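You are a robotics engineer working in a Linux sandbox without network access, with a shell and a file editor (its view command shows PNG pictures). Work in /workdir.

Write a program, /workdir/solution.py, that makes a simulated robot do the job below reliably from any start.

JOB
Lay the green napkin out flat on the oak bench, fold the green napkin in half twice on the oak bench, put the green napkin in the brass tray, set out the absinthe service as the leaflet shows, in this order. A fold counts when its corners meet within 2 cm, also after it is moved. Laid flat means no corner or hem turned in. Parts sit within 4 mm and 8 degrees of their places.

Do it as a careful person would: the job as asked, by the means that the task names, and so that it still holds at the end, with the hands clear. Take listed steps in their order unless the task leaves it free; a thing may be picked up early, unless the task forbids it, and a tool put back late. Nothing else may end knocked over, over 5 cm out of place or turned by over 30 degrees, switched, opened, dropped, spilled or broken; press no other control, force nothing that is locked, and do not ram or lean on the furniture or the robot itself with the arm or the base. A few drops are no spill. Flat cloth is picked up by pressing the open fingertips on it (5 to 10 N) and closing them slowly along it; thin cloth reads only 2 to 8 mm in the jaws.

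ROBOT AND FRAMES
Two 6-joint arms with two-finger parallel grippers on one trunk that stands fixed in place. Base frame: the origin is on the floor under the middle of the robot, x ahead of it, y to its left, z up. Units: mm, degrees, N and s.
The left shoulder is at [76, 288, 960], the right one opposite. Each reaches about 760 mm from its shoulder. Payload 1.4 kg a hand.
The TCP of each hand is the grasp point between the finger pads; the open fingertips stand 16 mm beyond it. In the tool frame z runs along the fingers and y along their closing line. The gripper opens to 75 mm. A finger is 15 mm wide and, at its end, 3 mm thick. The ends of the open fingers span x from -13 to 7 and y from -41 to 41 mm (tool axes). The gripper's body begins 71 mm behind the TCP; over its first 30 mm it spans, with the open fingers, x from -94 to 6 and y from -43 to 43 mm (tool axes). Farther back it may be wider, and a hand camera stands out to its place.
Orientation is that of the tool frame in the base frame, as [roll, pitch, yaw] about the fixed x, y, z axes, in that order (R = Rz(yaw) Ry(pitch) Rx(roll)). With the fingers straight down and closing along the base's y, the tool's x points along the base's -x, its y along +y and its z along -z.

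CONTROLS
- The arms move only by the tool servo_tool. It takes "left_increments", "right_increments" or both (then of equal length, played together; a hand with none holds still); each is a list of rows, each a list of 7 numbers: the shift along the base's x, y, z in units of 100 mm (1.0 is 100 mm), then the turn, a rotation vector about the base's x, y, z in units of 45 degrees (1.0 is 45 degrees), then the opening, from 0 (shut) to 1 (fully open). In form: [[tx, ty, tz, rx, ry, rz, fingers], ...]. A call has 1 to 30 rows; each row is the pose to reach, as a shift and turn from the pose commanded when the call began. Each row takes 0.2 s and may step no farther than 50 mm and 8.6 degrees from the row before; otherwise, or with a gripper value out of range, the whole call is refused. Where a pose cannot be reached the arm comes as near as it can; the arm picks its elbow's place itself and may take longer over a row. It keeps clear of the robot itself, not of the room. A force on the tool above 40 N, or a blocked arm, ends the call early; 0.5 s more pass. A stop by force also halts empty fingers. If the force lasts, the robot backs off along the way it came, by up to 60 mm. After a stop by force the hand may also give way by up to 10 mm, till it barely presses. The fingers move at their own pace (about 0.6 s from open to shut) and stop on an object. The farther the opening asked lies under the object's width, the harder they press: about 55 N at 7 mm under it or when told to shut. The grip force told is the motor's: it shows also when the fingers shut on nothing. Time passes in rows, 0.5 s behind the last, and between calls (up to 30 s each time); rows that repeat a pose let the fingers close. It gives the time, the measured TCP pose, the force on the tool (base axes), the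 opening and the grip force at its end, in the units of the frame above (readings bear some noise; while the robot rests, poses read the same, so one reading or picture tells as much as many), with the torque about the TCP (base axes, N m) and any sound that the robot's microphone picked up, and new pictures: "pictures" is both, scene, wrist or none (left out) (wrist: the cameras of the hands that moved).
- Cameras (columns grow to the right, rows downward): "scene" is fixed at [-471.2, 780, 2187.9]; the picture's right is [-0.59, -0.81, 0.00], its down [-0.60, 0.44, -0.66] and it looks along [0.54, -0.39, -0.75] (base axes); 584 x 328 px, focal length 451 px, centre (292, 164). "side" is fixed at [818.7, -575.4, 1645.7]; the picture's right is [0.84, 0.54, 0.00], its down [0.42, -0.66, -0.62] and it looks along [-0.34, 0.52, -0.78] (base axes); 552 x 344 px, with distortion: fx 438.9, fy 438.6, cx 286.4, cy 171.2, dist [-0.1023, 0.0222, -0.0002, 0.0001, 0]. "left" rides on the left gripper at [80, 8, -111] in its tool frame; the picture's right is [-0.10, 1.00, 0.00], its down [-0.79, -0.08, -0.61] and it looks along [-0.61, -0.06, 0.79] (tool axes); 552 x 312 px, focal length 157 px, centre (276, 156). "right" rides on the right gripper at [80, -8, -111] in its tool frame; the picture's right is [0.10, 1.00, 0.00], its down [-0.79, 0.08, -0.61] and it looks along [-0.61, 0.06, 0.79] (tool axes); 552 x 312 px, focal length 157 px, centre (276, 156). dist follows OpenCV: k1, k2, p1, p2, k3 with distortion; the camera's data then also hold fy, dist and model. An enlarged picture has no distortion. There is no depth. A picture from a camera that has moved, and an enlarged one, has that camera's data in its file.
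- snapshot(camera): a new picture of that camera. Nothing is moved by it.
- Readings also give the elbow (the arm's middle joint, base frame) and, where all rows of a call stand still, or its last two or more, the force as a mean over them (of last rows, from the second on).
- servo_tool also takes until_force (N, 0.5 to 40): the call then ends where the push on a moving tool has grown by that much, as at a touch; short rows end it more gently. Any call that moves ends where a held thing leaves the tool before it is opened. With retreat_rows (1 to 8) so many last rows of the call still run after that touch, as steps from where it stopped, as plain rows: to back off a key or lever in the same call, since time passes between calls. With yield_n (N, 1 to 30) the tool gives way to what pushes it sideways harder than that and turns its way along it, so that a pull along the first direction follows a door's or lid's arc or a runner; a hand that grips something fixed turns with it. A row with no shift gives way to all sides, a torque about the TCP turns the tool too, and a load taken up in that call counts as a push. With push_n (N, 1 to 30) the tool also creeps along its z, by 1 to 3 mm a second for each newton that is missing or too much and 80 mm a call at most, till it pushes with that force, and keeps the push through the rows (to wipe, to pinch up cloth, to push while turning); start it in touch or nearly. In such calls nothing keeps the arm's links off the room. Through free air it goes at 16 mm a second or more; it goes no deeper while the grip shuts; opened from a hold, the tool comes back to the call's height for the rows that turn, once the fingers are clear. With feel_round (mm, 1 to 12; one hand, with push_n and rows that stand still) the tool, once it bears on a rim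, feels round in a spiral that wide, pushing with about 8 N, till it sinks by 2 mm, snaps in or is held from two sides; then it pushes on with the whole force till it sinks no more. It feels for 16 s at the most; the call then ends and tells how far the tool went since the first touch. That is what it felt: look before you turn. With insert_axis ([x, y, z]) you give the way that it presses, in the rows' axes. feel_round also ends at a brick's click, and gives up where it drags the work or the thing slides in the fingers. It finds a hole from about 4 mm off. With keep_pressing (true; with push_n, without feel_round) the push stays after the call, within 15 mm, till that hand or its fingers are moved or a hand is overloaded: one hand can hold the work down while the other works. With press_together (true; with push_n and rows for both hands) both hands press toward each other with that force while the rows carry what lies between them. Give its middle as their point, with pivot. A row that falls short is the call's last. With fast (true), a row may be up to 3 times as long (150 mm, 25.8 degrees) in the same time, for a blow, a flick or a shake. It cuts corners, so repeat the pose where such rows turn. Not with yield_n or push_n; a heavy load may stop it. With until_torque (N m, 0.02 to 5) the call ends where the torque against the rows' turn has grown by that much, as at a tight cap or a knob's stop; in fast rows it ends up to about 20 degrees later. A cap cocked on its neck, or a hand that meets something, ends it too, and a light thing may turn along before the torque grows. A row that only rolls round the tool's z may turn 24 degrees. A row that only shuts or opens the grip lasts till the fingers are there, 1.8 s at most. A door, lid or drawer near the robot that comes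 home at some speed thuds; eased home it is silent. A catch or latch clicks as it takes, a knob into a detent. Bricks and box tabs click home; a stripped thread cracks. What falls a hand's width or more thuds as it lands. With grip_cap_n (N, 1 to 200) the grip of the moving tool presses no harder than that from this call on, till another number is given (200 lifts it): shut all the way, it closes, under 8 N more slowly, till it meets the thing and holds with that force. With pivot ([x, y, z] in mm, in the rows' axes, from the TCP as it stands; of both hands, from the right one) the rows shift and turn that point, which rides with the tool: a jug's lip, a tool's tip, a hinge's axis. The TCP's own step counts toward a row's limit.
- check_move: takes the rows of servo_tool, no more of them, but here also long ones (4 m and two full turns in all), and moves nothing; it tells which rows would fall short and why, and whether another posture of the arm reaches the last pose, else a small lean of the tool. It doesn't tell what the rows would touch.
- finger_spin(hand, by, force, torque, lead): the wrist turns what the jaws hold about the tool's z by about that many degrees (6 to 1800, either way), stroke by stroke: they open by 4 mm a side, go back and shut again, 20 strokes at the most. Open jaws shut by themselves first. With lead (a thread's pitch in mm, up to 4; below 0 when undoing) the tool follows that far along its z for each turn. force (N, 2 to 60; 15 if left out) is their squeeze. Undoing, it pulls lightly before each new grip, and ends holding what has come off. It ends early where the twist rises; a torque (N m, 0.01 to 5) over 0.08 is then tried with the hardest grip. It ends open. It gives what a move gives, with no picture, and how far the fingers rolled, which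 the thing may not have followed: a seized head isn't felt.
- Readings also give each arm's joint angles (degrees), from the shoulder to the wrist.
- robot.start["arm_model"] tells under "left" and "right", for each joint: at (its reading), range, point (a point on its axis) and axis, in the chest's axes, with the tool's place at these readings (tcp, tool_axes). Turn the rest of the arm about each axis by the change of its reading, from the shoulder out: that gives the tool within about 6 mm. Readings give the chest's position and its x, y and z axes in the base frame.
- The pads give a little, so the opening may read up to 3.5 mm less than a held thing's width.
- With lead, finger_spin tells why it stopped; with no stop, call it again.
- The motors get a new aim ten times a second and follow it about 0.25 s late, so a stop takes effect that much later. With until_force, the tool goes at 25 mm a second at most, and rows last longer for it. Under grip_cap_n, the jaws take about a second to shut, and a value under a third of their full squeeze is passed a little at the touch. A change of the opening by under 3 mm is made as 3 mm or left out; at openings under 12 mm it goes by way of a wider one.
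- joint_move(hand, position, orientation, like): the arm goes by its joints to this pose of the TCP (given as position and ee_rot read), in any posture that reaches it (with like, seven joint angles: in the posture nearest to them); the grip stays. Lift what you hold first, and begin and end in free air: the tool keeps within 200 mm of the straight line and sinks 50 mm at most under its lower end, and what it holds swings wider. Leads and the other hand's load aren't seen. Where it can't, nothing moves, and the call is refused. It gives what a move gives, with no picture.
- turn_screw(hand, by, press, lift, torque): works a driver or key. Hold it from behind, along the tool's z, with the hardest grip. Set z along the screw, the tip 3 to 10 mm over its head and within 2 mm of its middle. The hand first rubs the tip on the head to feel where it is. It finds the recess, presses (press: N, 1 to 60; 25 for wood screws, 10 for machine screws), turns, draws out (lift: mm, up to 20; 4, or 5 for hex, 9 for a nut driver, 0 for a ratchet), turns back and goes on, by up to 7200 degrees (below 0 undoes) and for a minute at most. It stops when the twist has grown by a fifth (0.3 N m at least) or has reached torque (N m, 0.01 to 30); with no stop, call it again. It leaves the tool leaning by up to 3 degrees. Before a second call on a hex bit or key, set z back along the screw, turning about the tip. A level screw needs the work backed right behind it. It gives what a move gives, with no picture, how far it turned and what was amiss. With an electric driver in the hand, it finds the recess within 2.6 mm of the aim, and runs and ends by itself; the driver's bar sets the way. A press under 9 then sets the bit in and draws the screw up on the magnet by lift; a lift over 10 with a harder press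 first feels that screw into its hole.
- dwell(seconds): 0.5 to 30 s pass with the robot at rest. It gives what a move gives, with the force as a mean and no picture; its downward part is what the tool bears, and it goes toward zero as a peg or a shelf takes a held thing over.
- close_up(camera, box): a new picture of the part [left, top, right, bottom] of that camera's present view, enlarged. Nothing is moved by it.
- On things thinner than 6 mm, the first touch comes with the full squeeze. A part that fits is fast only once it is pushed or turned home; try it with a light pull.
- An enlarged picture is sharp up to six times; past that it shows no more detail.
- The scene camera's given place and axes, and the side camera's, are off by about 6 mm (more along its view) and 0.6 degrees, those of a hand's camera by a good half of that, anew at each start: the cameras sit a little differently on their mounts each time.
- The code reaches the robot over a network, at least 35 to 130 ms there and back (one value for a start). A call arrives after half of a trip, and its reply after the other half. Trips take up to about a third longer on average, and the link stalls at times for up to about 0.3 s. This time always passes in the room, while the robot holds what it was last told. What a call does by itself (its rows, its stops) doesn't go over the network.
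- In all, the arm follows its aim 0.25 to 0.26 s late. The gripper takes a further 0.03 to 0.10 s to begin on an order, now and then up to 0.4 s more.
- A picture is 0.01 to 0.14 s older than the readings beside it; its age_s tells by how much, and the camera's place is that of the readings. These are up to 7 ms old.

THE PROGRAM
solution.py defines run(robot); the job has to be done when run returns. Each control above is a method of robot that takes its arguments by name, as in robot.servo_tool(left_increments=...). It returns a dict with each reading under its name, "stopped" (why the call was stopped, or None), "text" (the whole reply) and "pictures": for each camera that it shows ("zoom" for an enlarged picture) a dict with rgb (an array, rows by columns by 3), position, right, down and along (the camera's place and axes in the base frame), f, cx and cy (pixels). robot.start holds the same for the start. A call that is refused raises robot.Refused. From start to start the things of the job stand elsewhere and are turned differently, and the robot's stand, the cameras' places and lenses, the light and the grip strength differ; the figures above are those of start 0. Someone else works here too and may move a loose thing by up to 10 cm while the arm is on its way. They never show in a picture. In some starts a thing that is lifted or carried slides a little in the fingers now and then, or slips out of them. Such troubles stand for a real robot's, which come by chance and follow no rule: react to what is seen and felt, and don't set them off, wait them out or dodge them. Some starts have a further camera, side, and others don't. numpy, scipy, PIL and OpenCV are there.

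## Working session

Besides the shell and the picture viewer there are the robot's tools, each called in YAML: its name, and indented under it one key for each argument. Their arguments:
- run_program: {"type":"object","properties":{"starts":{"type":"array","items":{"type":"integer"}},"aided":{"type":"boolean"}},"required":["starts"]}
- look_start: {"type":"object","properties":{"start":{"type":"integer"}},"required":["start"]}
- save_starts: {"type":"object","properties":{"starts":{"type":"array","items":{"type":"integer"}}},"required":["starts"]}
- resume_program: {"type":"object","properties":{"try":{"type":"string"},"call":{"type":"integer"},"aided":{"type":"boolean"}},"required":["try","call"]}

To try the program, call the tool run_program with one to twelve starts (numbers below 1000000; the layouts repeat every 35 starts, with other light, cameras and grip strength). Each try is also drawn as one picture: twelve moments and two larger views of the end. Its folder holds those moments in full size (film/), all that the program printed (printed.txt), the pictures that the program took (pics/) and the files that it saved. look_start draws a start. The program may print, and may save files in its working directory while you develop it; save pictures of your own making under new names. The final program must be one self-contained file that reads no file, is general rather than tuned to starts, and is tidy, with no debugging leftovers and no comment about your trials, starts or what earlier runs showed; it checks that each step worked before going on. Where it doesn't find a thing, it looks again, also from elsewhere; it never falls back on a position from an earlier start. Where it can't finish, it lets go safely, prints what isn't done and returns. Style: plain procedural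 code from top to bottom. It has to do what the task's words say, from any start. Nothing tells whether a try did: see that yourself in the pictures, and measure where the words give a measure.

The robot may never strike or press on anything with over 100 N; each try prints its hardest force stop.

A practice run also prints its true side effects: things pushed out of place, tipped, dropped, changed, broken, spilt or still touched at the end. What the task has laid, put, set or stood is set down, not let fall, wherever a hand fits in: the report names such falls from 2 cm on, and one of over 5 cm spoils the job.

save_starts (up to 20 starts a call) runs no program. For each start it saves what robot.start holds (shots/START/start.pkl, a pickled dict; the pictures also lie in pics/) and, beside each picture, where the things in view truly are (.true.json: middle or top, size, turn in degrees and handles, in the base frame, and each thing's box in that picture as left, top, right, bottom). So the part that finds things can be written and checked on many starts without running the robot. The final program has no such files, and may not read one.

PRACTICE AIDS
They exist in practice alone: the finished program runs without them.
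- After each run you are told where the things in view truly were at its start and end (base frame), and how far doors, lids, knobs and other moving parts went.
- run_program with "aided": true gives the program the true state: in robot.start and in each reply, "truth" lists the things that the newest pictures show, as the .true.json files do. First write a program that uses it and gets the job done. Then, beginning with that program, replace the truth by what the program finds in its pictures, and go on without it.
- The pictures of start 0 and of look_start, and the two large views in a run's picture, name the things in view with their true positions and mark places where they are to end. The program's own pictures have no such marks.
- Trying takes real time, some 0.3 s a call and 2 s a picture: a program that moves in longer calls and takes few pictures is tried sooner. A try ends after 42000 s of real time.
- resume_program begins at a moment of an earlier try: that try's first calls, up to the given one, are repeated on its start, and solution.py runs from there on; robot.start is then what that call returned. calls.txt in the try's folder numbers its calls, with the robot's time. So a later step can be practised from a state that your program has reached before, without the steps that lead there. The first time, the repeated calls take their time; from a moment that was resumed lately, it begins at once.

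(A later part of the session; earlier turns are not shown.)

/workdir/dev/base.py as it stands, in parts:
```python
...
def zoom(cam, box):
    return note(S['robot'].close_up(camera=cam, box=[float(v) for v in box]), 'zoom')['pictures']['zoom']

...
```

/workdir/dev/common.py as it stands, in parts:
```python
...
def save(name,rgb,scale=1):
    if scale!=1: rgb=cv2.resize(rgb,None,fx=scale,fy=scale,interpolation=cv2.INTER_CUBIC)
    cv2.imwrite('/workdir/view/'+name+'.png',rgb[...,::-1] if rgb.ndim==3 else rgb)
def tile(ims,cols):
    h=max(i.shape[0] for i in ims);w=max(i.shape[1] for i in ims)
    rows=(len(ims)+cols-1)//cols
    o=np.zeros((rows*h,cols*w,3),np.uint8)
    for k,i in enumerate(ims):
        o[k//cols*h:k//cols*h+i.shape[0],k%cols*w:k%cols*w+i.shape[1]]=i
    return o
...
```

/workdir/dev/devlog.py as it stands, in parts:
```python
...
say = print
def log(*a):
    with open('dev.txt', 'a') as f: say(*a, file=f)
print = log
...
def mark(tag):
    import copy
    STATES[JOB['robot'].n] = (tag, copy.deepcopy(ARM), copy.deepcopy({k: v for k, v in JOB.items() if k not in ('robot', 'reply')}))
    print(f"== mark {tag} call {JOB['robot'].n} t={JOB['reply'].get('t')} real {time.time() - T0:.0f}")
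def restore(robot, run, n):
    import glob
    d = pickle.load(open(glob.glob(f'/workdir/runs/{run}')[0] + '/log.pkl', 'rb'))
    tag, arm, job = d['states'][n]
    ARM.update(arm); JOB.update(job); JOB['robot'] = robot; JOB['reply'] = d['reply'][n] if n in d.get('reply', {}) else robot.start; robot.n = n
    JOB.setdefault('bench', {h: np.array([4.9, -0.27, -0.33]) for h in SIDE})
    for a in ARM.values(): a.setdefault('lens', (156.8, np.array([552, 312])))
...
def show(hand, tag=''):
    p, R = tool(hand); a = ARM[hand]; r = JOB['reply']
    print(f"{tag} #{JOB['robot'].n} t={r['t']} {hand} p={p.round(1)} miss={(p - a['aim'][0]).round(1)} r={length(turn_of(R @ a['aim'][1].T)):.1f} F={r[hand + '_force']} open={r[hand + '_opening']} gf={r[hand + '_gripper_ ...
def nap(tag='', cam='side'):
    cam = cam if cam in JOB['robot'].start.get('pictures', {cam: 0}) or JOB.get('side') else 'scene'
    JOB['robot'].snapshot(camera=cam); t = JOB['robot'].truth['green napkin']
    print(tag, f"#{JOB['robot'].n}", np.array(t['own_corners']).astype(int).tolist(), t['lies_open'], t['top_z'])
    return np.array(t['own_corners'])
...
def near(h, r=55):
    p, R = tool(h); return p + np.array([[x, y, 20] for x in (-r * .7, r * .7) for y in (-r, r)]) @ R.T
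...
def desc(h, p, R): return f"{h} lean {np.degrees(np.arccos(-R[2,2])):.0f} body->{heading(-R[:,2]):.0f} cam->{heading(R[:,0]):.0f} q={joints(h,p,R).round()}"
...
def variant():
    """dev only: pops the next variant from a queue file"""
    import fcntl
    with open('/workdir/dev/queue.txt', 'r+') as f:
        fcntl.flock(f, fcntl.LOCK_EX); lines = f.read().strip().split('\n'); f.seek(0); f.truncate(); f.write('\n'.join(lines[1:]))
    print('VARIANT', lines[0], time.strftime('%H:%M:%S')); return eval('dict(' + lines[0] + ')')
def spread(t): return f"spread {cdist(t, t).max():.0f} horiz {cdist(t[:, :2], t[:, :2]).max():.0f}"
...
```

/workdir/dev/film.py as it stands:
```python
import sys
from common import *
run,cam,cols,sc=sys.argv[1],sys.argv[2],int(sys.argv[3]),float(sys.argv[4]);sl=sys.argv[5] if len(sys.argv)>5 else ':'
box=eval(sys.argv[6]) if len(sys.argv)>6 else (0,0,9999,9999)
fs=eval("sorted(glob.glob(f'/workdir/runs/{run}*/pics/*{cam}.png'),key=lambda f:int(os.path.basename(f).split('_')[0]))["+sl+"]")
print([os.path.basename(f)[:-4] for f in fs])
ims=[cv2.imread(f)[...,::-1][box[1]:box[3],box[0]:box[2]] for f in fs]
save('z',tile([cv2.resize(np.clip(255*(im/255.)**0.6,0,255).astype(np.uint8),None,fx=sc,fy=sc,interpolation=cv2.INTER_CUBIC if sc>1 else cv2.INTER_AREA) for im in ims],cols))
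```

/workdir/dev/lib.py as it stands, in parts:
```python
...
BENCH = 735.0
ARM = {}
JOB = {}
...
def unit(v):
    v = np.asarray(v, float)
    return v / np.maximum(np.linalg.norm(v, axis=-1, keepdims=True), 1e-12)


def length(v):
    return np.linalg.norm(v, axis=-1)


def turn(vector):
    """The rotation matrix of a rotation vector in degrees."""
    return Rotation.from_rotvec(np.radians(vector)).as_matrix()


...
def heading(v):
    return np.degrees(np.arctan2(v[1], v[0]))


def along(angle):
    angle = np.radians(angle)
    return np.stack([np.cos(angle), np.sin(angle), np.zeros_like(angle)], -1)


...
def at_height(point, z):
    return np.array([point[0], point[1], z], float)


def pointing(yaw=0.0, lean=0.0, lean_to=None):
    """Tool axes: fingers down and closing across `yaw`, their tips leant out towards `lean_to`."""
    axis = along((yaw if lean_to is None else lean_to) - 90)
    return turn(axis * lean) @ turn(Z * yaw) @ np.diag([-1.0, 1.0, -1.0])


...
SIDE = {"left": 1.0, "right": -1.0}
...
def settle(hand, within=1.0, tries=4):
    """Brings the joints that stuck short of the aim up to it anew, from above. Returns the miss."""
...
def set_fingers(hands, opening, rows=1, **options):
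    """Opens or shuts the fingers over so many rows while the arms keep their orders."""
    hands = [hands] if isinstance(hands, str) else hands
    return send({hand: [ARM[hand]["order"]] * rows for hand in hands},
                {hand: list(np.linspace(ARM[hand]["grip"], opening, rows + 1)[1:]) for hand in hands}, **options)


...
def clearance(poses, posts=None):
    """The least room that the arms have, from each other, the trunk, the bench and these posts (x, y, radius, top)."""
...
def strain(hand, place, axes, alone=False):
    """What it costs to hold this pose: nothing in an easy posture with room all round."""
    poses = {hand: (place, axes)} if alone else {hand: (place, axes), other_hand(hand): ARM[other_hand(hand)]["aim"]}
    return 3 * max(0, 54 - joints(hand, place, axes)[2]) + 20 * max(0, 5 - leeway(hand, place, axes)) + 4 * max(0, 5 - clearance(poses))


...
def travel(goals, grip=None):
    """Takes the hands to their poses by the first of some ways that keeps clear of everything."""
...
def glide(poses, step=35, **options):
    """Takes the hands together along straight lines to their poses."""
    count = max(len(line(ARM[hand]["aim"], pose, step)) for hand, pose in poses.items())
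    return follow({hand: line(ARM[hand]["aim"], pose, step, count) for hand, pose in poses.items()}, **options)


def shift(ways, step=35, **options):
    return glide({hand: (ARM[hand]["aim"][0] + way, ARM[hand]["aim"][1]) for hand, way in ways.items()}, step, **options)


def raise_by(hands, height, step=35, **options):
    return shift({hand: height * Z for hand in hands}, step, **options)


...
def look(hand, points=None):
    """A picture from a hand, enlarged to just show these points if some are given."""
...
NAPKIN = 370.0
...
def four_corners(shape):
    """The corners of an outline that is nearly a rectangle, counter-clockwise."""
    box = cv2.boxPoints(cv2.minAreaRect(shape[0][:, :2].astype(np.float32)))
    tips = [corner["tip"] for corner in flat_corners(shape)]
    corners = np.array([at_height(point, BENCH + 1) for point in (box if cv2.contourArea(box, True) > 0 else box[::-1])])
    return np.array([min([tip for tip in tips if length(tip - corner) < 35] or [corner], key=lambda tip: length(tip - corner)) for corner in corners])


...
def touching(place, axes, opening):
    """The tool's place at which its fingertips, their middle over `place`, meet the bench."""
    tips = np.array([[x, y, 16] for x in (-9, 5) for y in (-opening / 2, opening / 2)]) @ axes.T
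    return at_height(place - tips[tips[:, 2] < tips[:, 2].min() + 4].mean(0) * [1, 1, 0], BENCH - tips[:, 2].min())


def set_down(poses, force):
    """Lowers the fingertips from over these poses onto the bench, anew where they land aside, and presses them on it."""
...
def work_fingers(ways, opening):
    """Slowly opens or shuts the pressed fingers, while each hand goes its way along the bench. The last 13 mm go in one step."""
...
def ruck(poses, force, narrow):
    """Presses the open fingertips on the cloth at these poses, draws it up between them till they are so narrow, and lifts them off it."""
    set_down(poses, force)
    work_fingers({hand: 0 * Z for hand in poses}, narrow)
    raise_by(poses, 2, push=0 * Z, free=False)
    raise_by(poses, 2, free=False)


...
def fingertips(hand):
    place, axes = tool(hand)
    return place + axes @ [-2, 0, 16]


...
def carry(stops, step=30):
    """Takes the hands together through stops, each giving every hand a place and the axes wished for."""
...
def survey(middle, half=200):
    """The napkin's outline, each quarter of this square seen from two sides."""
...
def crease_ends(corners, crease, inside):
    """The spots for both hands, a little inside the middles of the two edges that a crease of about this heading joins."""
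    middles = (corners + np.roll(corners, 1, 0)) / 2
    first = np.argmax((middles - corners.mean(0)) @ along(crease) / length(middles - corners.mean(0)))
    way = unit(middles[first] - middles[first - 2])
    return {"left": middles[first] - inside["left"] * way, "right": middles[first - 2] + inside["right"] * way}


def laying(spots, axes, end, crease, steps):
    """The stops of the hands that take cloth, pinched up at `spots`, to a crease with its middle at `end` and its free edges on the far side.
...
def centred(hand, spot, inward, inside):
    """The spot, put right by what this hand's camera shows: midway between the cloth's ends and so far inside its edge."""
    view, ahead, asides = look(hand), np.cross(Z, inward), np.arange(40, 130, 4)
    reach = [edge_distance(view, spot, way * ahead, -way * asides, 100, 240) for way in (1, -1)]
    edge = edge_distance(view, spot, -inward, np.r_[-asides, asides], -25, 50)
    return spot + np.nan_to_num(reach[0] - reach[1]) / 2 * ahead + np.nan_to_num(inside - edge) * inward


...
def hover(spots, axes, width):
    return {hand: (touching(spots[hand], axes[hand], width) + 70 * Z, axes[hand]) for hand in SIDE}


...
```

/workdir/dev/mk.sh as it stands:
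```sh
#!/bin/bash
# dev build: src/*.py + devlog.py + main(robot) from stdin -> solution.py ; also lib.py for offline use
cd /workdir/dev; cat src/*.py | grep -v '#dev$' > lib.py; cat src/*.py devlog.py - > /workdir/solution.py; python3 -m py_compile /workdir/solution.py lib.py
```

View /workdir/view/z.png

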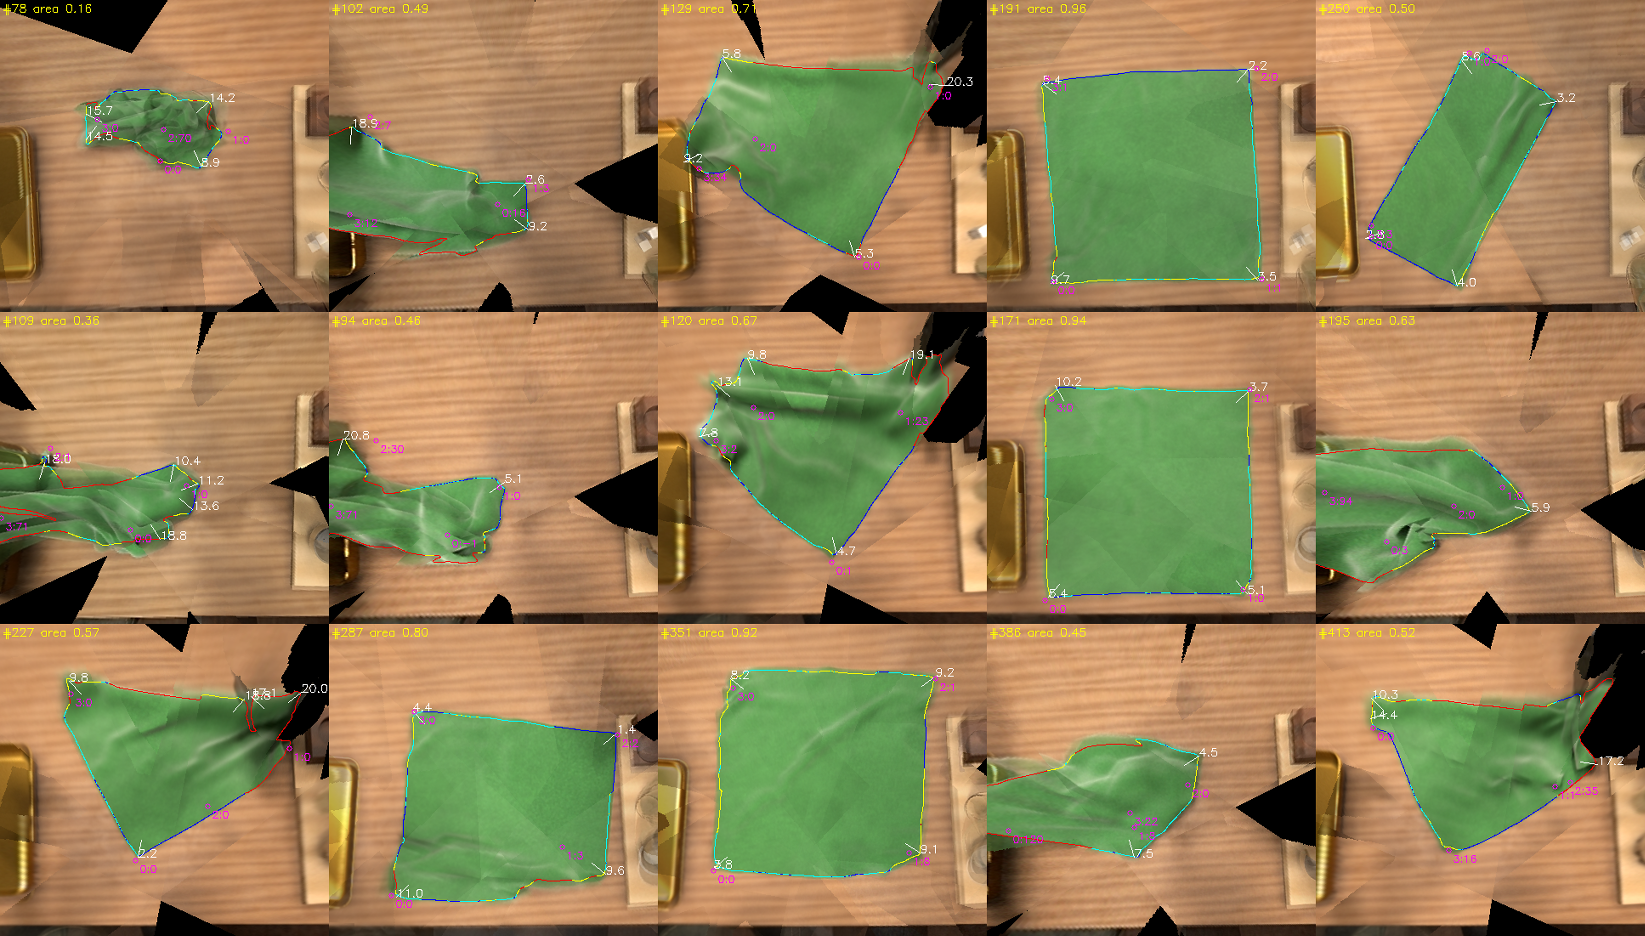

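```bash
cd /workdir/dev; cat > m_face.py <<'E'
def lower_tip(point, axes, opening):
    """The tool's place at which the inner edge of its lower fingertip is at this point."""
    return point - axes @ [-4, -np.sign(axes[2, 1]) * opening / 2, 16]
def clamp_roof(hand, mouth, inward, V):
    opts = [pointing(heading(inward) + q, V['lean'], heading(inward) + s) for q in (90, -90) for s in (0,)]
    opts += [turn(s * Z) @ a for a in opts for s in (-12, 12)]
    costs = [strain(hand, lower_tip(at_height(mouth, BENCH + 6), a, 44), a) + 5 * (k > 1) for k, a in enumerate(opts)]
    axes = opts[int(np.argmin(costs))]; log('   roof', np.round(costs), desc(hand, lower_tip(at_height(mouth, BENCH + 6), axes, 44), axes))
    at = lambda d, h, w: (lower_tip(at_height(mouth + d * inward, BENCH + h), axes, w), axes)
    travel({hand: at(-25, 60, 44)}, grip=44)
    glide({hand: at(-18, 7, 44)}, 15); log('   settle', settle(hand, 1.5)); look(hand, near(hand, 60))
    glide({hand: at(V['d'], 7, 44)}, 6, free=False); show(hand, 'in'); look(hand, near(hand, 60))
    glide({hand: at(V['d'] - 1, V['H'] - 4, 14)}, 3, grip=14, free=False); look(hand, near(hand, 60))
    work_fingers({hand: at(V['d'] - 1, V['H'], 0)[0] - ARM[hand]['aim'][0]}, 0)
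    set_fingers(hand, 0, grip_cap_n=200); show(hand, 'shut'); look(hand, near(hand, 60))
    return axes
def fold2(V):
    inside, width, crease = dict(left=11, right=8), 73, V.get('crease', 70)
    spots = crease_ends(four_corners(JOB['shape']), 62, inside); across = unit(spots["left"] - spots["right"])
    axes = dict(left=pointing(heading(across), -12), right=pointing(heading(across), 24))
    log(clearance({h: (touching(spots[h], axes[h], width), axes[h]) for h in SIDE}))
    travel(hover(spots, axes, width), grip=width)
    spots = {hand: centred(hand, spots[hand], -side * across, inside[hand]) for hand, side in SIDE.items()}
    t0 = nap('before')
    def report(tag):
        t = nap(tag); mark(tag); log('   moved', ((t - t0) @ np.cross(across, Z)).round(), ((t - t0) @ across).round(), [ARM[h]['opening'] for h in SIDE], spread(t))
    poses = {hand: (touching(spots[hand], axes[hand], width), axes[hand]) for hand in SIDE}
    set_down(poses, V['f']); work_fingers({hand: 0 * Z for hand in poses}, V['narrow'])
    work_fingers({'right': 0 * Z}, 15); raise_by(['right'], 2, push=0 * Z, free=False); raise_by(['right'], 2, free=False)
    for cap in (6, 20, 200): set_fingers('right', 0, grip_cap_n=cap)
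    report('rucked'); look('left', near('left', 60))
    raise_by(['left'], 2, push=0 * Z, free=False); raise_by(['left'], 68, 12, free=False)
    mouth = centred('left', spots['left'], -across, 0); report('tunnel'); look('left', at_height(mouth, 745) + 50 * np.array([X, -X, Y, -Y]))
    JOB['S'] = spots, axes, across, mouth, t0; mark('tunnel')
    fold2b(V)
def fold2b(V):
    spots, axes, across, mouth, t0 = JOB['S']; crease = V.get('crease', 70)
    def report(tag):
        t = nap(tag); mark(tag); log('   moved', ((t - t0) @ np.cross(across, Z)).round(), ((t - t0) @ across).round(), [ARM[h]['opening'] for h in SIDE], spread(t))
    axes['left'] = clamp_roof('left', mouth, -across, V); report('clamped')
    hanging = 152
    spots = {h: ARM[h]['aim'][0] for h in SIDE}; rise = ARM['left']['aim'][0][2] - BENCH - 16
    stops = laying(spots, axes, np.array([385, 90, BENCH]), crease,
                   [(0, 0, 70, 0), (0, 0, hanging + 50, 0), (1, 1.45 * hanging, hanging + 45, 15), (1, 1.4 * hanging, hanging + 15, 20),
                    (1, 0.9 * hanging, hanging - 20, 25), (1, 0.4 * hanging, hanging / 2, 25), (1, 15, 24, 25), (1, 0, 16, 25)])
    for k, stop in enumerate(stops): stop['left'] = stop['left'][0] + rise * Z * (1 if k < 6 else 0.7), stop['left'][1]
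    carry(stops[:3], 20); report('hang'); [look(h, near(h, 90)) for h in SIDE]
    carry(stops[3:], 15); report('down'); [look(h, near(h, 70)) for h in SIDE]
    set_fingers(list(SIDE), 25)
    shift({'left': 35 * along(crease), 'right': 20 * Z - 45 * along(crease)}, 10, free=False)
    raise_by(SIDE, 80); report('quarter'); JOB['shape'] = survey(np.array([470, 80, BENCH]), 150); mark('seen')
def main(robot):
    restore(robot, '072_start0', 246); JOB['front'] = 187
    fold2(variant())
E
echo "lean=45,d=15,H=22,f=10,narrow=32" > queue.txt; ./mk.sh < m_face.py
```

```text
(no output)
```

resume_program:
  try: "072_start0"
  call: 246
  aided: true

```text
start 0: the program ran to its end; ended at 648 s after 55 calls; force stops 0; side effects: none; picture: runs/076_start0/film.png
truly, at the start (base frame, mm): green napkin middle [499.0, 104.0, 758.0], its own corners [[436.0, 115.0, 736.0], [488.0, -4.0, 736.0], [492.0, 109.0, 806.0], [510.0, 226.0, 736.0]], 18% lying open; oak bench top [587.0, 220.0, 735.0], turned -90.0 degrees; linen tray top [439.0, 413.0, 739.0], turned -93.0 degrees; walnut serving plank middle [515.0, -259.0, 766.0], turned -91.0 degrees; reservoir glass middle [247.0, -173.0, 789.0], turned 176.0 degrees; small carafe middle [411.0, -188.0, 800.0], turned -63.0 degrees; absinthe miniature middle [394.0, -285.0, 784.0], turned -148.0 degrees; dripper bowl middle [282.0, -248.0, 756.0], turned -173.0 degrees; absinthe sugar cube middle [304.0, -149.0, 752.0], turned -151.0 degrees; carafe stopper middle [294.0, -391.0, 759.0], turned 71.0 degrees; stirrer middle [369.0, -371.0, 803.0], turned -91.0 degrees; absinthe board middle [401.0, -258.0, 753.0], turned -91.0 degrees; brass tray middle [439.0, 413.0, 746.0], turned -93.0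 degrees
truly, at the end (base frame, mm): green napkin middle [452.0, 64.0, 738.0], its own corners [[548.0, 148.0, 737.0], [582.0, 80.0, 736.0], [572.0, 107.0, 736.0], [543.0, 148.0, 736.0]], 29% lying open; oak bench top [587.0, 220.0, 735.0], turned -90.0 degrees; linen tray top [399.0, 484.0, 739.0], turned -95.0 degrees; walnut serving plank middle [515.0, -259.0, 766.0], turned -91.0 degrees; reservoir glass middle [247.0, -173.0, 789.0], turned 176.0 degrees; small carafe middle [411.0, -188.0, 800.0], turned -63.0 degrees; absinthe miniature middle [394.0, -285.0, 784.0], turned -148.0 degrees; dripper bowl middle [282.0, -248.0, 756.0], turned -173.0 degrees; absinthe sugar cube middle [304.0, -149.0, 752.0], turned -151.0 degrees; carafe stopper middle [294.0, -391.0, 759.0], turned 71.0 degrees; stirrer middle [369.0, -371.0, 803.0], turned -91.0 degrees; brass tray middle [399.0, 484.0, 746.0], turned -95.0 degrees; absinthe board middle [401.0, -258.0, 753.0], turned -91.0 degrees
```

```bash
cd /workdir/dev; cut -c1-200 ../runs/076_start0/dev.txt; rm -f ../view/z.png; python3 film.py 076_start0 zoom 4 0.7 ':10'
```

```text
VARIANT lean=45,d=15,H=22,f=10,narrow=32 15:46:22
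16.589578553963747
   centred left [191.1 185. ] 17.3
   centred right [193. 186.] -0.2
before #250 [[305, 300, 736], [634, 120, 736], [634, 122, 740], [307, 298, 737]] 0.51 745.0
rucked #261 [[324, 289, 736], [609, 122, 736], [608, 124, 740], [326, 286, 737]] 0.44 765.0
== mark rucked call 261 t=579.0 real 368
   moved [ 22. -23. -24.  22.] [ -1. -10. -10.  -2.] [31.2, 2.2] spread 330 horiz 330
   centred left [163.5 169.7] 7.5
tunnel #266 [[324, 289, 736], [608, 122, 736], [607, 123, 740], [326, 286, 737]] 0.44 766.0
== mark tunnel call 266 t=583.7 real 395
   moved [ 22. -24. -24.  22.] [ -1. -10. -12.  -2.] [31.0, 2.2] spread 329 horiz 329
== mark tunnel call 267 t=583.7 real 396
   roof [162. 592. 711.   5. 375. 864.] left lean 45 body->74 cam->164 q=[ -2.  69.  58.  71.  48. -25.]
   settle 1.3459524529102693
in #271 t=593.3 left p=[453.3 205.  768.9] miss=[-0.8  0.4  0.1] r=0.2 F=[2.3, -0.4, -1.2] open=43.6 gf=0.0
shut #276 t=598.9 left p=[456.5 216.9 767.9] miss=[-2.3 -3.4 -0.5] r=0.6 F=[-1.8, -1.8, 0.0] open=2.0 gf=54.6
clamped #278 [[325, 289, 736], [607, 121, 736], [606, 124, 739], [325, 286, 737]] 0.43 773.0
== mark clamped call 278 t=598.9 real 478
   moved [ 23. -24. -26.  22.] [ -0. -12. -11.  -2.] [2.0, 2.2] spread 328 horiz 328
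hang #280 [[588, 116, 804], [620, 77, 765], [635, 105, 810], [589, 114, 801]] 0.07 970.0
== mark hang call 280 t=605.7 real 514
   moved [336.   8.   9. 335.] [-29. -45. -15. -30.] [2.0, 2.2] spread 64 horiz 50
down #284 [[548, 148, 737], [582, 80, 736], [572, 107, 736], [543, 148, 736]] 0.26 782.0
== mark down call 284 t=612.5 real 545
   moved [286. -27. -48. 279.] [-20. -60. -42. -21.] [2.0, 2.2] spread 78 horiz 78
quarter #290 [[548, 148, 737], [582, 80, 736], [572, 107, 736], [543, 148, 736]] 0.29 758.0
== mark quarter call 290 t=619.0 real 559
   moved [286. -27. -48. 279.] [-20. -60. -42. -21.] [25.1, 25.3] spread 78 horiz 78
== mark seen call 301 t=648.1 real 584
['307_zoom', '312_zoom', '315_zoom', '317_zoom', '319_zoom', '322_zoom', '326_zoom', '327_zoom', '330_zoom', '331_zoom']
```

View /workdir/view/z.png

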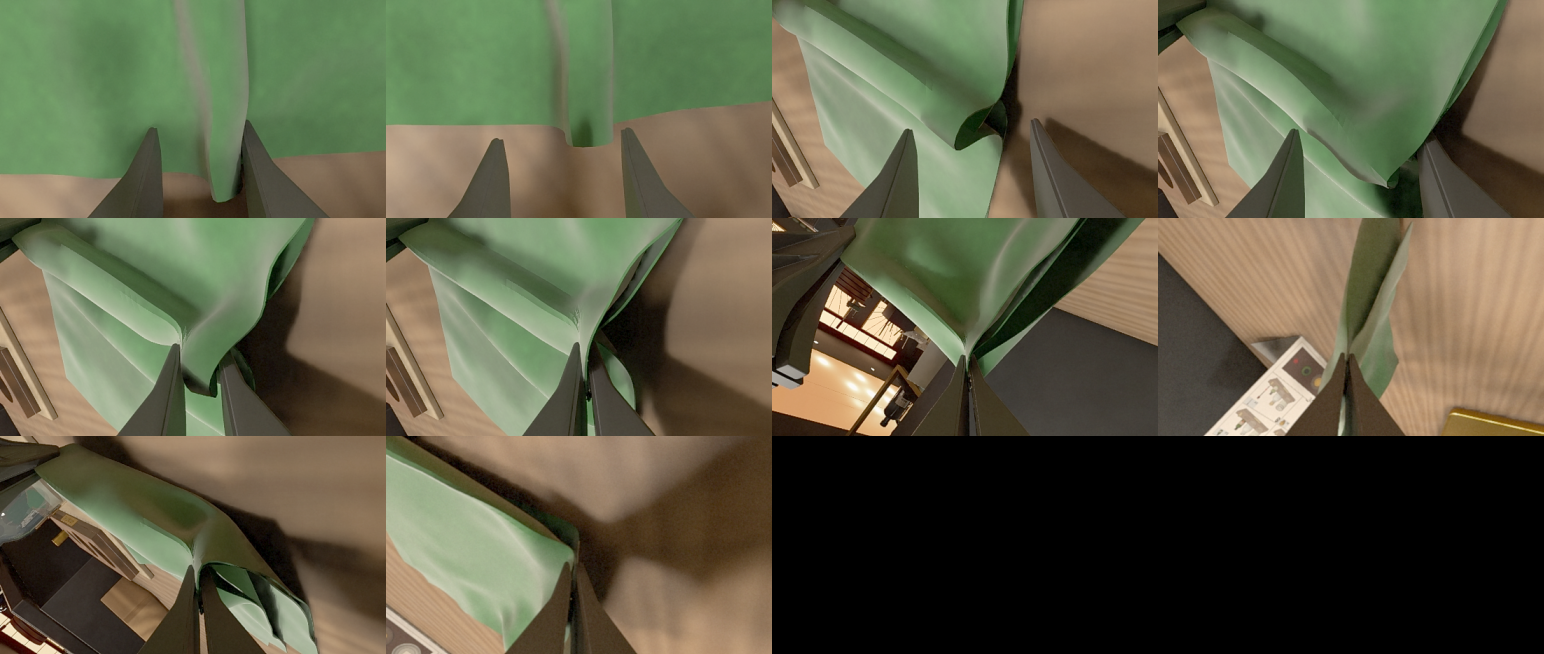

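```bash
cd /workdir/dev; rm -f ../view/z.png; python3 - <<'E'
from common import *
def L(n,box=None,s=1):
    im=cv2.imread(glob.glob(f'/workdir/runs/076_start0/pics/{n}_*.png')[0])[...,::-1]
    if box: im=im[box[1]:box[3],box[0]:box[2]]
    return cv2.resize(np.clip(255*(im/255.)**0.5,0,255).astype(np.uint8),(520,390),interpolation=cv2.INTER_CUBIC)
print(sorted(os.path.basename(f)[:-4] for f in glob.glob('/workdir/runs/076_start0/pics/3[0-3]*.png')))
save('z',tile([L(315,(180,60,420,240)),L(317,(220,90,500,300)),L(319,(170,60,450,270)),L(322,(170,60,450,270)),L(326,(120,0,520,300)),L(330,(150,50,500,312))],3))
E
```

```text
['306_scene', '307_zoom', '310_left', '311_scene', '312_zoom', '315_zoom', '317_zoom', '319_zoom', '322_zoom', '323_scene', '325_scene', '326_zoom', '327_zoom', '329_scene', '330_zoom', '331_zoom', '335_scene', '338_zoom']
```

View /workdir/view/z.png

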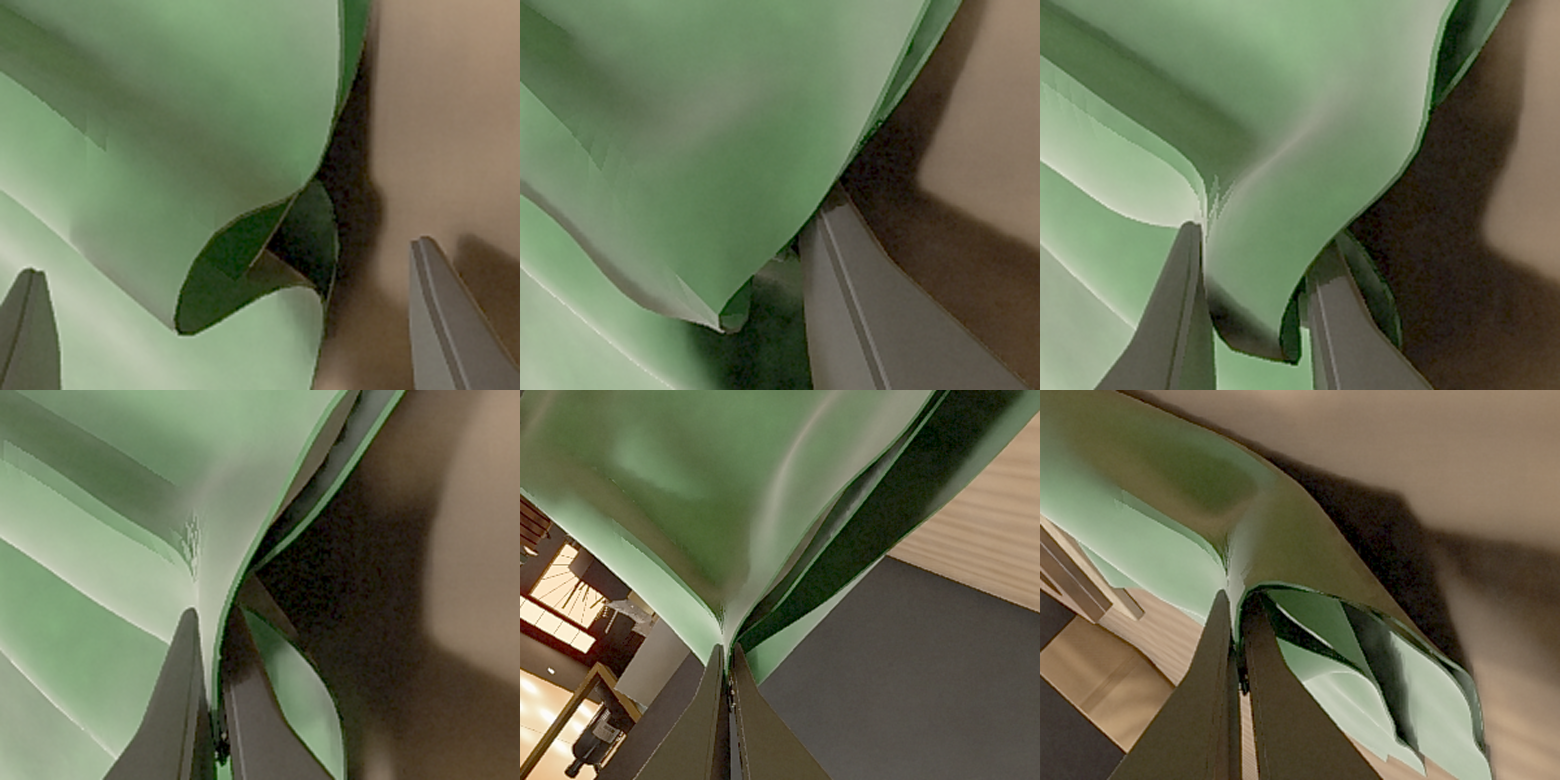

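```bash
cd /workdir/dev
cat > m_feet.py <<'E'
def uv(t, crease): return f"u {((t - t.mean(0)) @ along(crease - 90)).round()} v {((t - t.mean(0)) @ along(crease)).round()} h {t[:, 2] - 736} {spread(t)}"
def fold2(V):
    inside, width, crease = dict(left=V.get('il', 11), right=8), 73, 80
    spots = crease_ends(four_corners(JOB['shape']), 62, inside); across = unit(spots["left"] - spots["right"])
    axes = dict(left=pointing(heading(across), -V.get('lean', 37)), right=pointing(heading(across), 24))
    travel(hover(spots, axes, width), grip=width); t0 = nap('before')
    def report(tag):
        t = nap(tag); mark(tag); say(tag, ((t - t0) @ np.cross(across, Z)).round(), [ARM[h]['opening'] for h in SIDE])
    for k, narrow in enumerate(V['narrow']):
        if k: raise_by(SIDE, 10, free=False); glide(hover(spots, axes, width), grip=width)
        spots = {hand: centred(hand, spots[hand], -side * across, inside[hand]) + V.get('bias', (3, 6))[hand == 'right'] * np.cross(across, Z) for hand, side in SIDE.items()}
        poses = {hand: (touching(spots[hand], axes[hand], width), axes[hand]) for hand in SIDE}
        set_down(poses, V.get('f', 10)); work_fingers({hand: 0 * Z for hand in poses}, narrow); report('ruck')
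        if k == len(V['narrow']) - 1 and V.get('pressed'):
            for cap in (7, 12, 20): set_fingers(list(SIDE), 0, grip_cap_n=cap)
        raise_by(poses, 2, push=0 * Z, free=False); raise_by(poses, V.get('up', 2), free=False)
    look('left', near('left', 60))
    for cap in V.get('caps', (6, 20, 200)): set_fingers(list(SIDE), 0, grip_cap_n=cap)
    report('shut'); look('left', near('left', 60)); raise_by(SIDE, 8, free=False)
    hanging = (NAPKIN - width - sum(width - narrow for narrow in V['narrow'][:-1])) / 2
    stops = laying(spots, axes, np.array([385, 100, BENCH]), crease,
                   [(0, 0, 70, 0), (0, 0, hanging + 55, 0), (1, 1.45 * hanging, hanging + 50, 15), (1, 1.4 * hanging, hanging + 15, 20),
                    (1, 0.9 * hanging, hanging - 20, 25), (1, 0.4 * hanging, hanging / 2, 25), (1, 15, 24, 25), (1, 0, 16, 25)])
    carry(stops[:3], 20); t = nap('hang'); mark('hang'); say('hang', length(t - fingertips('left')).round(), [JOB['reply'][h + '_gripper_force'] for h in SIDE]); look('left', near('left', 90))
    carry(stops[3:], 15); say('down', uv(nap('down'), crease)); mark('down')
    set_fingers(list(SIDE), 30)
    shift({hand: 20 * Z + 45 * side * along(crease) for hand, side in SIDE.items()}, 12, free=False)
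    raise_by(SIDE, 60); say('free', uv(nap('quarter'), crease)); mark('quarter'); look('left')
def main(robot):
    restore(robot, '072_start0', 246); JOB['front'] = 187; V = variant(); say(V)
    fold2(V)
E
cat > queue.txt <<'E'
narrow=(42,15),il=18
narrow=(40,30),up=8
narrow=(42,15),pressed=1
narrow=(42,15),caps=(6,)
E
./mk.sh < m_feet.py
```

```text
(no output)
```

resume_program:
  try: "072_start0"
  call: 246
  aided: true

```text
start 0: the program ran to its end; ended at 618 s after 39 calls; force stops 0; side effects: none; picture: runs/077_start0/film.png
truly, at the start (base frame, mm): green napkin middle [499.0, 104.0, 758.0], its own corners [[436.0, 115.0, 736.0], [488.0, -4.0, 736.0], [492.0, 109.0, 806.0], [510.0, 226.0, 736.0]], 18% lying open; oak bench top [587.0, 220.0, 735.0], turned -90.0 degrees; linen tray top [439.0, 413.0, 739.0], turned -93.0 degrees; walnut serving plank middle [515.0, -259.0, 766.0], turned -91.0 degrees; reservoir glass middle [247.0, -173.0, 789.0], turned 176.0 degrees; small carafe middle [411.0, -188.0, 800.0], turned -63.0 degrees; absinthe miniature middle [394.0, -285.0, 784.0], turned -148.0 degrees; dripper bowl middle [282.0, -248.0, 756.0], turned -173.0 degrees; absinthe sugar cube middle [304.0, -149.0, 752.0], turned -151.0 degrees; carafe stopper middle [294.0, -391.0, 759.0], turned 71.0 degrees; stirrer middle [369.0, -371.0, 803.0], turned -91.0 degrees; absinthe board middle [401.0, -258.0, 753.0], turned -91.0 degrees; brass tray middle [439.0, 413.0, 746.0], turned -93.0 degrees
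truly, at the end (base frame, mm): green napkin middle [466.0, 54.0, 741.0], its own corners [[487.0, 17.0, 736.0], [596.0, 9.0, 736.0], [565.0, 160.0, 738.0], [542.0, 157.0, 736.0]], 33% lying open; oak bench top [587.0, 220.0, 735.0], turned -90.0 degrees; linen tray top [399.0, 484.0, 739.0], turned -95.0 degrees; walnut serving plank middle [515.0, -259.0, 766.0], turned -91.0 degrees; reservoir glass middle [247.0, -173.0, 789.0], turned 176.0 degrees; small carafe middle [411.0, -188.0, 800.0], turned -63.0 degrees; absinthe miniature middle [394.0, -285.0, 784.0], turned -148.0 degrees; dripper bowl middle [282.0, -248.0, 756.0], turned -173.0 degrees; absinthe sugar cube middle [304.0, -149.0, 752.0], turned -151.0 degrees; carafe stopper middle [294.0, -391.0, 759.0], turned 71.0 degrees; stirrer middle [369.0, -371.0, 803.0], turned -91.0 degrees; absinthe board middle [401.0, -258.0, 753.0], turned -91.0 degrees; brass tray middle [399.0, 484.0, 746.0], turned -95.0 degrees
{'narrow': (42, 15), 'il': 18}
ruck [ 17. -20. -21.  18.] [41.6, 41.8]
ruck [ 45. -37. -42.  45.] [14.3, 14.5]
shut [ 45. -28. -32.  45.] [8.8, 8.4]
hang [232. 216. 160. 144.] [42.0, 44.7]
down u [-47.  61.   4. -18.] v [-78. -67.  76.  69.] h [0. 0. 2. 0.] spread 162 horiz 162
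free u [-48.  61.   4. -18.] v [-78. -67.  76.  69.] h [0. 0. 2. 0.] spread 163 horiz 163
```

resume_program:
  try: "072_start0"
  call: 246
  aided: true

```text
start 0: the program ran to its end; ended at 614 s after 39 calls; force stops 0; side effects: none; picture: runs/078_start0/film.png
truly, at the start (base frame, mm): green napkin middle [499.0, 104.0, 758.0], its own corners [[436.0, 115.0, 736.0], [488.0, -4.0, 736.0], [492.0, 109.0, 806.0], [510.0, 226.0, 736.0]], 18% lying open; oak bench top [587.0, 220.0, 735.0], turned -90.0 degrees; linen tray top [439.0, 413.0, 739.0], turned -93.0 degrees; walnut serving plank middle [515.0, -259.0, 766.0], turned -91.0 degrees; reservoir glass middle [247.0, -173.0, 789.0], turned 176.0 degrees; small carafe middle [411.0, -188.0, 800.0], turned -63.0 degrees; absinthe miniature middle [394.0, -285.0, 784.0], turned -148.0 degrees; dripper bowl middle [282.0, -248.0, 756.0], turned -173.0 degrees; absinthe sugar cube middle [304.0, -149.0, 752.0], turned -151.0 degrees; carafe stopper middle [294.0, -391.0, 759.0], turned 71.0 degrees; stirrer middle [369.0, -371.0, 803.0], turned -91.0 degrees; absinthe board middle [401.0, -258.0, 753.0], turned -91.0 degrees; brass tray middle [439.0, 413.0, 746.0], turned -93.0 degrees
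truly, at the end (base frame, mm): green napkin middle [455.0, 78.0, 738.0], its own corners [[547.0, 129.0, 747.0], [539.0, 117.0, 736.0], [573.0, 141.0, 743.0], [544.0, 149.0, 736.0]], 28% lying open; oak bench top [587.0, 220.0, 735.0], turned -90.0 degrees; linen tray top [399.0, 484.0, 739.0], turned -95.0 degrees; walnut serving plank middle [515.0, -259.0, 766.0], turned -91.0 degrees; reservoir glass middle [247.0, -173.0, 789.0], turned 176.0 degrees; small carafe middle [411.0, -188.0, 800.0], turned -63.0 degrees; absinthe miniature middle [394.0, -285.0, 784.0], turned -148.0 degrees; dripper bowl middle [282.0, -248.0, 756.0], turned -173.0 degrees; absinthe sugar cube middle [304.0, -149.0, 752.0], turned -151.0 degrees; carafe stopper middle [294.0, -391.0, 759.0], turned 71.0 degrees; stirrer middle [369.0, -371.0, 803.0], turned -91.0 degrees; absinthe board middle [401.0, -258.0, 753.0], turned -91.0 degrees; brass tray middle [399.0, 484.0, 746.0], turned -95.0 degrees
{'narrow': (40, 30), 'up': 8}
ruck [ 15. -21. -20.  14.] [39.2, 38.7]
ruck [ 38. -44. -44.  39.] [28.6, 29.0]
shut [ 55. -26. -27.  50.] [2.6, 2.4]
hang [159. 179. 173. 150.] [54.6, 54.5]
down u [ -3.  -9.  22. -10.] v [ -5. -19.  10.  14.] h [11.  0.  6.  0.] spread 42 horiz 42
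free u [-3. -9. 21. -9.] v [ -6. -19.  11.  14.] h [11.  0.  7.  0.] spread 42 horiz 42
```

resume_program:
  try: "072_start0"
  call: 246
  aided: true

```text
start 0: the program ran to its end; ended at 619 s after 43 calls; force stops 0; side effects: none; picture: runs/079_start0/film.png
truly, at the start (base frame, mm): green napkin middle [499.0, 104.0, 758.0], its own corners [[436.0, 115.0, 736.0], [488.0, -4.0, 736.0], [492.0, 109.0, 806.0], [510.0, 226.0, 736.0]], 18% lying open; oak bench top [587.0, 220.0, 735.0], turned -90.0 degrees; linen tray top [439.0, 413.0, 739.0], turned -93.0 degrees; walnut serving plank middle [515.0, -259.0, 766.0], turned -91.0 degrees; reservoir glass middle [247.0, -173.0, 789.0], turned 176.0 degrees; small carafe middle [411.0, -188.0, 800.0], turned -63.0 degrees; absinthe miniature middle [394.0, -285.0, 784.0], turned -148.0 degrees; dripper bowl middle [282.0, -248.0, 756.0], turned -173.0 degrees; absinthe sugar cube middle [304.0, -149.0, 752.0], turned -151.0 degrees; carafe stopper middle [294.0, -391.0, 759.0], turned 71.0 degrees; stirrer middle [369.0, -371.0, 803.0], turned -91.0 degrees; absinthe board middle [401.0, -258.0, 753.0], turned -91.0 degrees; brass tray middle [439.0, 413.0, 746.0], turned -93.0 degrees
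truly, at the end (base frame, mm): green napkin middle [453.0, 85.0, 737.0], its own corners [[543.0, 166.0, 736.0], [574.0, 147.0, 737.0], [558.0, 169.0, 736.0], [531.0, 166.0, 736.0]], 28% lying open; oak bench top [587.0, 220.0, 735.0], turned -90.0 degrees; linen tray top [399.0, 484.0, 739.0], turned -95.0 degrees; walnut serving plank middle [515.0, -259.0, 766.0], turned -91.0 degrees; reservoir glass middle [247.0, -173.0, 789.0], turned 176.0 degrees; small carafe middle [411.0, -188.0, 800.0], turned -63.0 degrees; absinthe miniature middle [394.0, -285.0, 784.0], turned -148.0 degrees; dripper bowl middle [282.0, -248.0, 756.0], turned -173.0 degrees; absinthe sugar cube middle [304.0, -149.0, 752.0], turned -151.0 degrees; carafe stopper middle [294.0, -391.0, 759.0], turned 71.0 degrees; stirrer middle [369.0, -371.0, 803.0], turned -91.0 degrees; absinthe board middle [401.0, -258.0, 753.0], turned -91.0 degrees; brass tray middle [399.0, 484.0, 746.0], turned -95.0 degrees
{'narrow': (42, 15), 'pressed': 1}
ruck [ 15. -19. -19.  15.] [41.4, 40.7]
ruck [ 41. -43. -43.  42.] [13.6, 13.6]
shut [ 47. -35. -47.  47.] [3.1, 7.9]
hang [143. 173. 152. 137.] [55.0, 51.2]
down u [-10.  25.   5. -21.] v [  2. -11.   8.   0.] h [0. 1. 0. 0.] spread 47 horiz 47
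free u [ -9.  25.   5. -21.] v [  2. -11.   8.   0.] h [0. 1. 0. 0.] spread 47 horiz 47
```

resume_program:
  try: "072_start0"
  call: 246
  aided: true

```text
start 0: the program ran to its end; ended at 610 s after 37 calls; force stops 0; side effects: none; picture: runs/080_start0/film.png
truly, at the start (base frame, mm): green napkin middle [499.0, 104.0, 758.0], its own corners [[436.0, 115.0, 736.0], [488.0, -4.0, 736.0], [492.0, 109.0, 806.0], [510.0, 226.0, 736.0]], 18% lying open; oak bench top [587.0, 220.0, 735.0], turned -90.0 degrees; linen tray top [439.0, 413.0, 739.0], turned -93.0 degrees; walnut serving plank middle [515.0, -259.0, 766.0], turned -91.0 degrees; reservoir glass middle [247.0, -173.0, 789.0], turned 176.0 degrees; small carafe middle [411.0, -188.0, 800.0], turned -63.0 degrees; absinthe miniature middle [394.0, -285.0, 784.0], turned -148.0 degrees; dripper bowl middle [282.0, -248.0, 756.0], turned -173.0 degrees; absinthe sugar cube middle [304.0, -149.0, 752.0], turned -151.0 degrees; carafe stopper middle [294.0, -391.0, 759.0], turned 71.0 degrees; stirrer middle [369.0, -371.0, 803.0], turned -91.0 degrees; absinthe board middle [401.0, -258.0, 753.0], turned -91.0 degrees; brass tray middle [439.0, 413.0, 746.0], turned -93.0 degrees
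truly, at the end (base frame, mm): green napkin middle [463.0, 44.0, 742.0], its own corners [[461.0, 22.0, 736.0], [579.0, 4.0, 736.0], [561.0, 159.0, 736.0], [525.0, 162.0, 736.0]], 33% lying open; oak bench top [587.0, 220.0, 735.0], turned -90.0 degrees; linen tray top [399.0, 484.0, 739.0], turned -95.0 degrees; walnut serving plank middle [515.0, -259.0, 766.0], turned -91.0 degrees; reservoir glass middle [247.0, -173.0, 789.0], turned 176.0 degrees; small carafe middle [411.0, -188.0, 800.0], turned -63.0 degrees; absinthe miniature middle [394.0, -285.0, 784.0], turned -148.0 degrees; dripper bowl middle [282.0, -248.0, 756.0], turned -173.0 degrees; absinthe sugar cube middle [304.0, -149.0, 752.0], turned -151.0 degrees; carafe stopper middle [294.0, -391.0, 759.0], turned 71.0 degrees; stirrer middle [369.0, -371.0, 803.0], turned -91.0 degrees; absinthe board middle [401.0, -258.0, 753.0], turned -91.0 degrees; brass tray middle [399.0, 484.0, 746.0], turned -95.0 degrees
{'narrow': (42, 15), 'caps': (6,)}
ruck [ 14. -20. -20.  13.] [41.1, 41.4]
ruck [ 40. -41. -44.  41.] [14.1, 14.5]
shut [ 42. -32. -34.  43.] [10.1, 13.0]
hang [249. 211. 163. 144.] [22.6, 3.1]
down u [-59.  61.  18. -20.] v [-76. -74.  77.  72.] h [0. 0. 0. 0.] spread 171 horiz 171
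free u [-58.  61.  17. -19.] v [-76. -73.  76.  73.] h [0. 0. 0. 0.] spread 170 horiz 170
```

```bash
cd /workdir/dev; rm -f ../view/z.png; python3 - <<'E'
from common import *
ims=[]
for r in (77,78,79,80):
    fs=sorted(glob.glob(f'/workdir/runs/0{r}_start0/pics/*zoom.png'))[-3:]
    for f in fs:
        im=cv2.imread(f)[...,::-1]; ims.append(cv2.resize(np.clip(255*(im/255.)**0.55,0,255).astype(np.uint8),(460,260),interpolation=cv2.INTER_AREA))
save('z',tile(ims,3))
E
```

```text
(no output)
```

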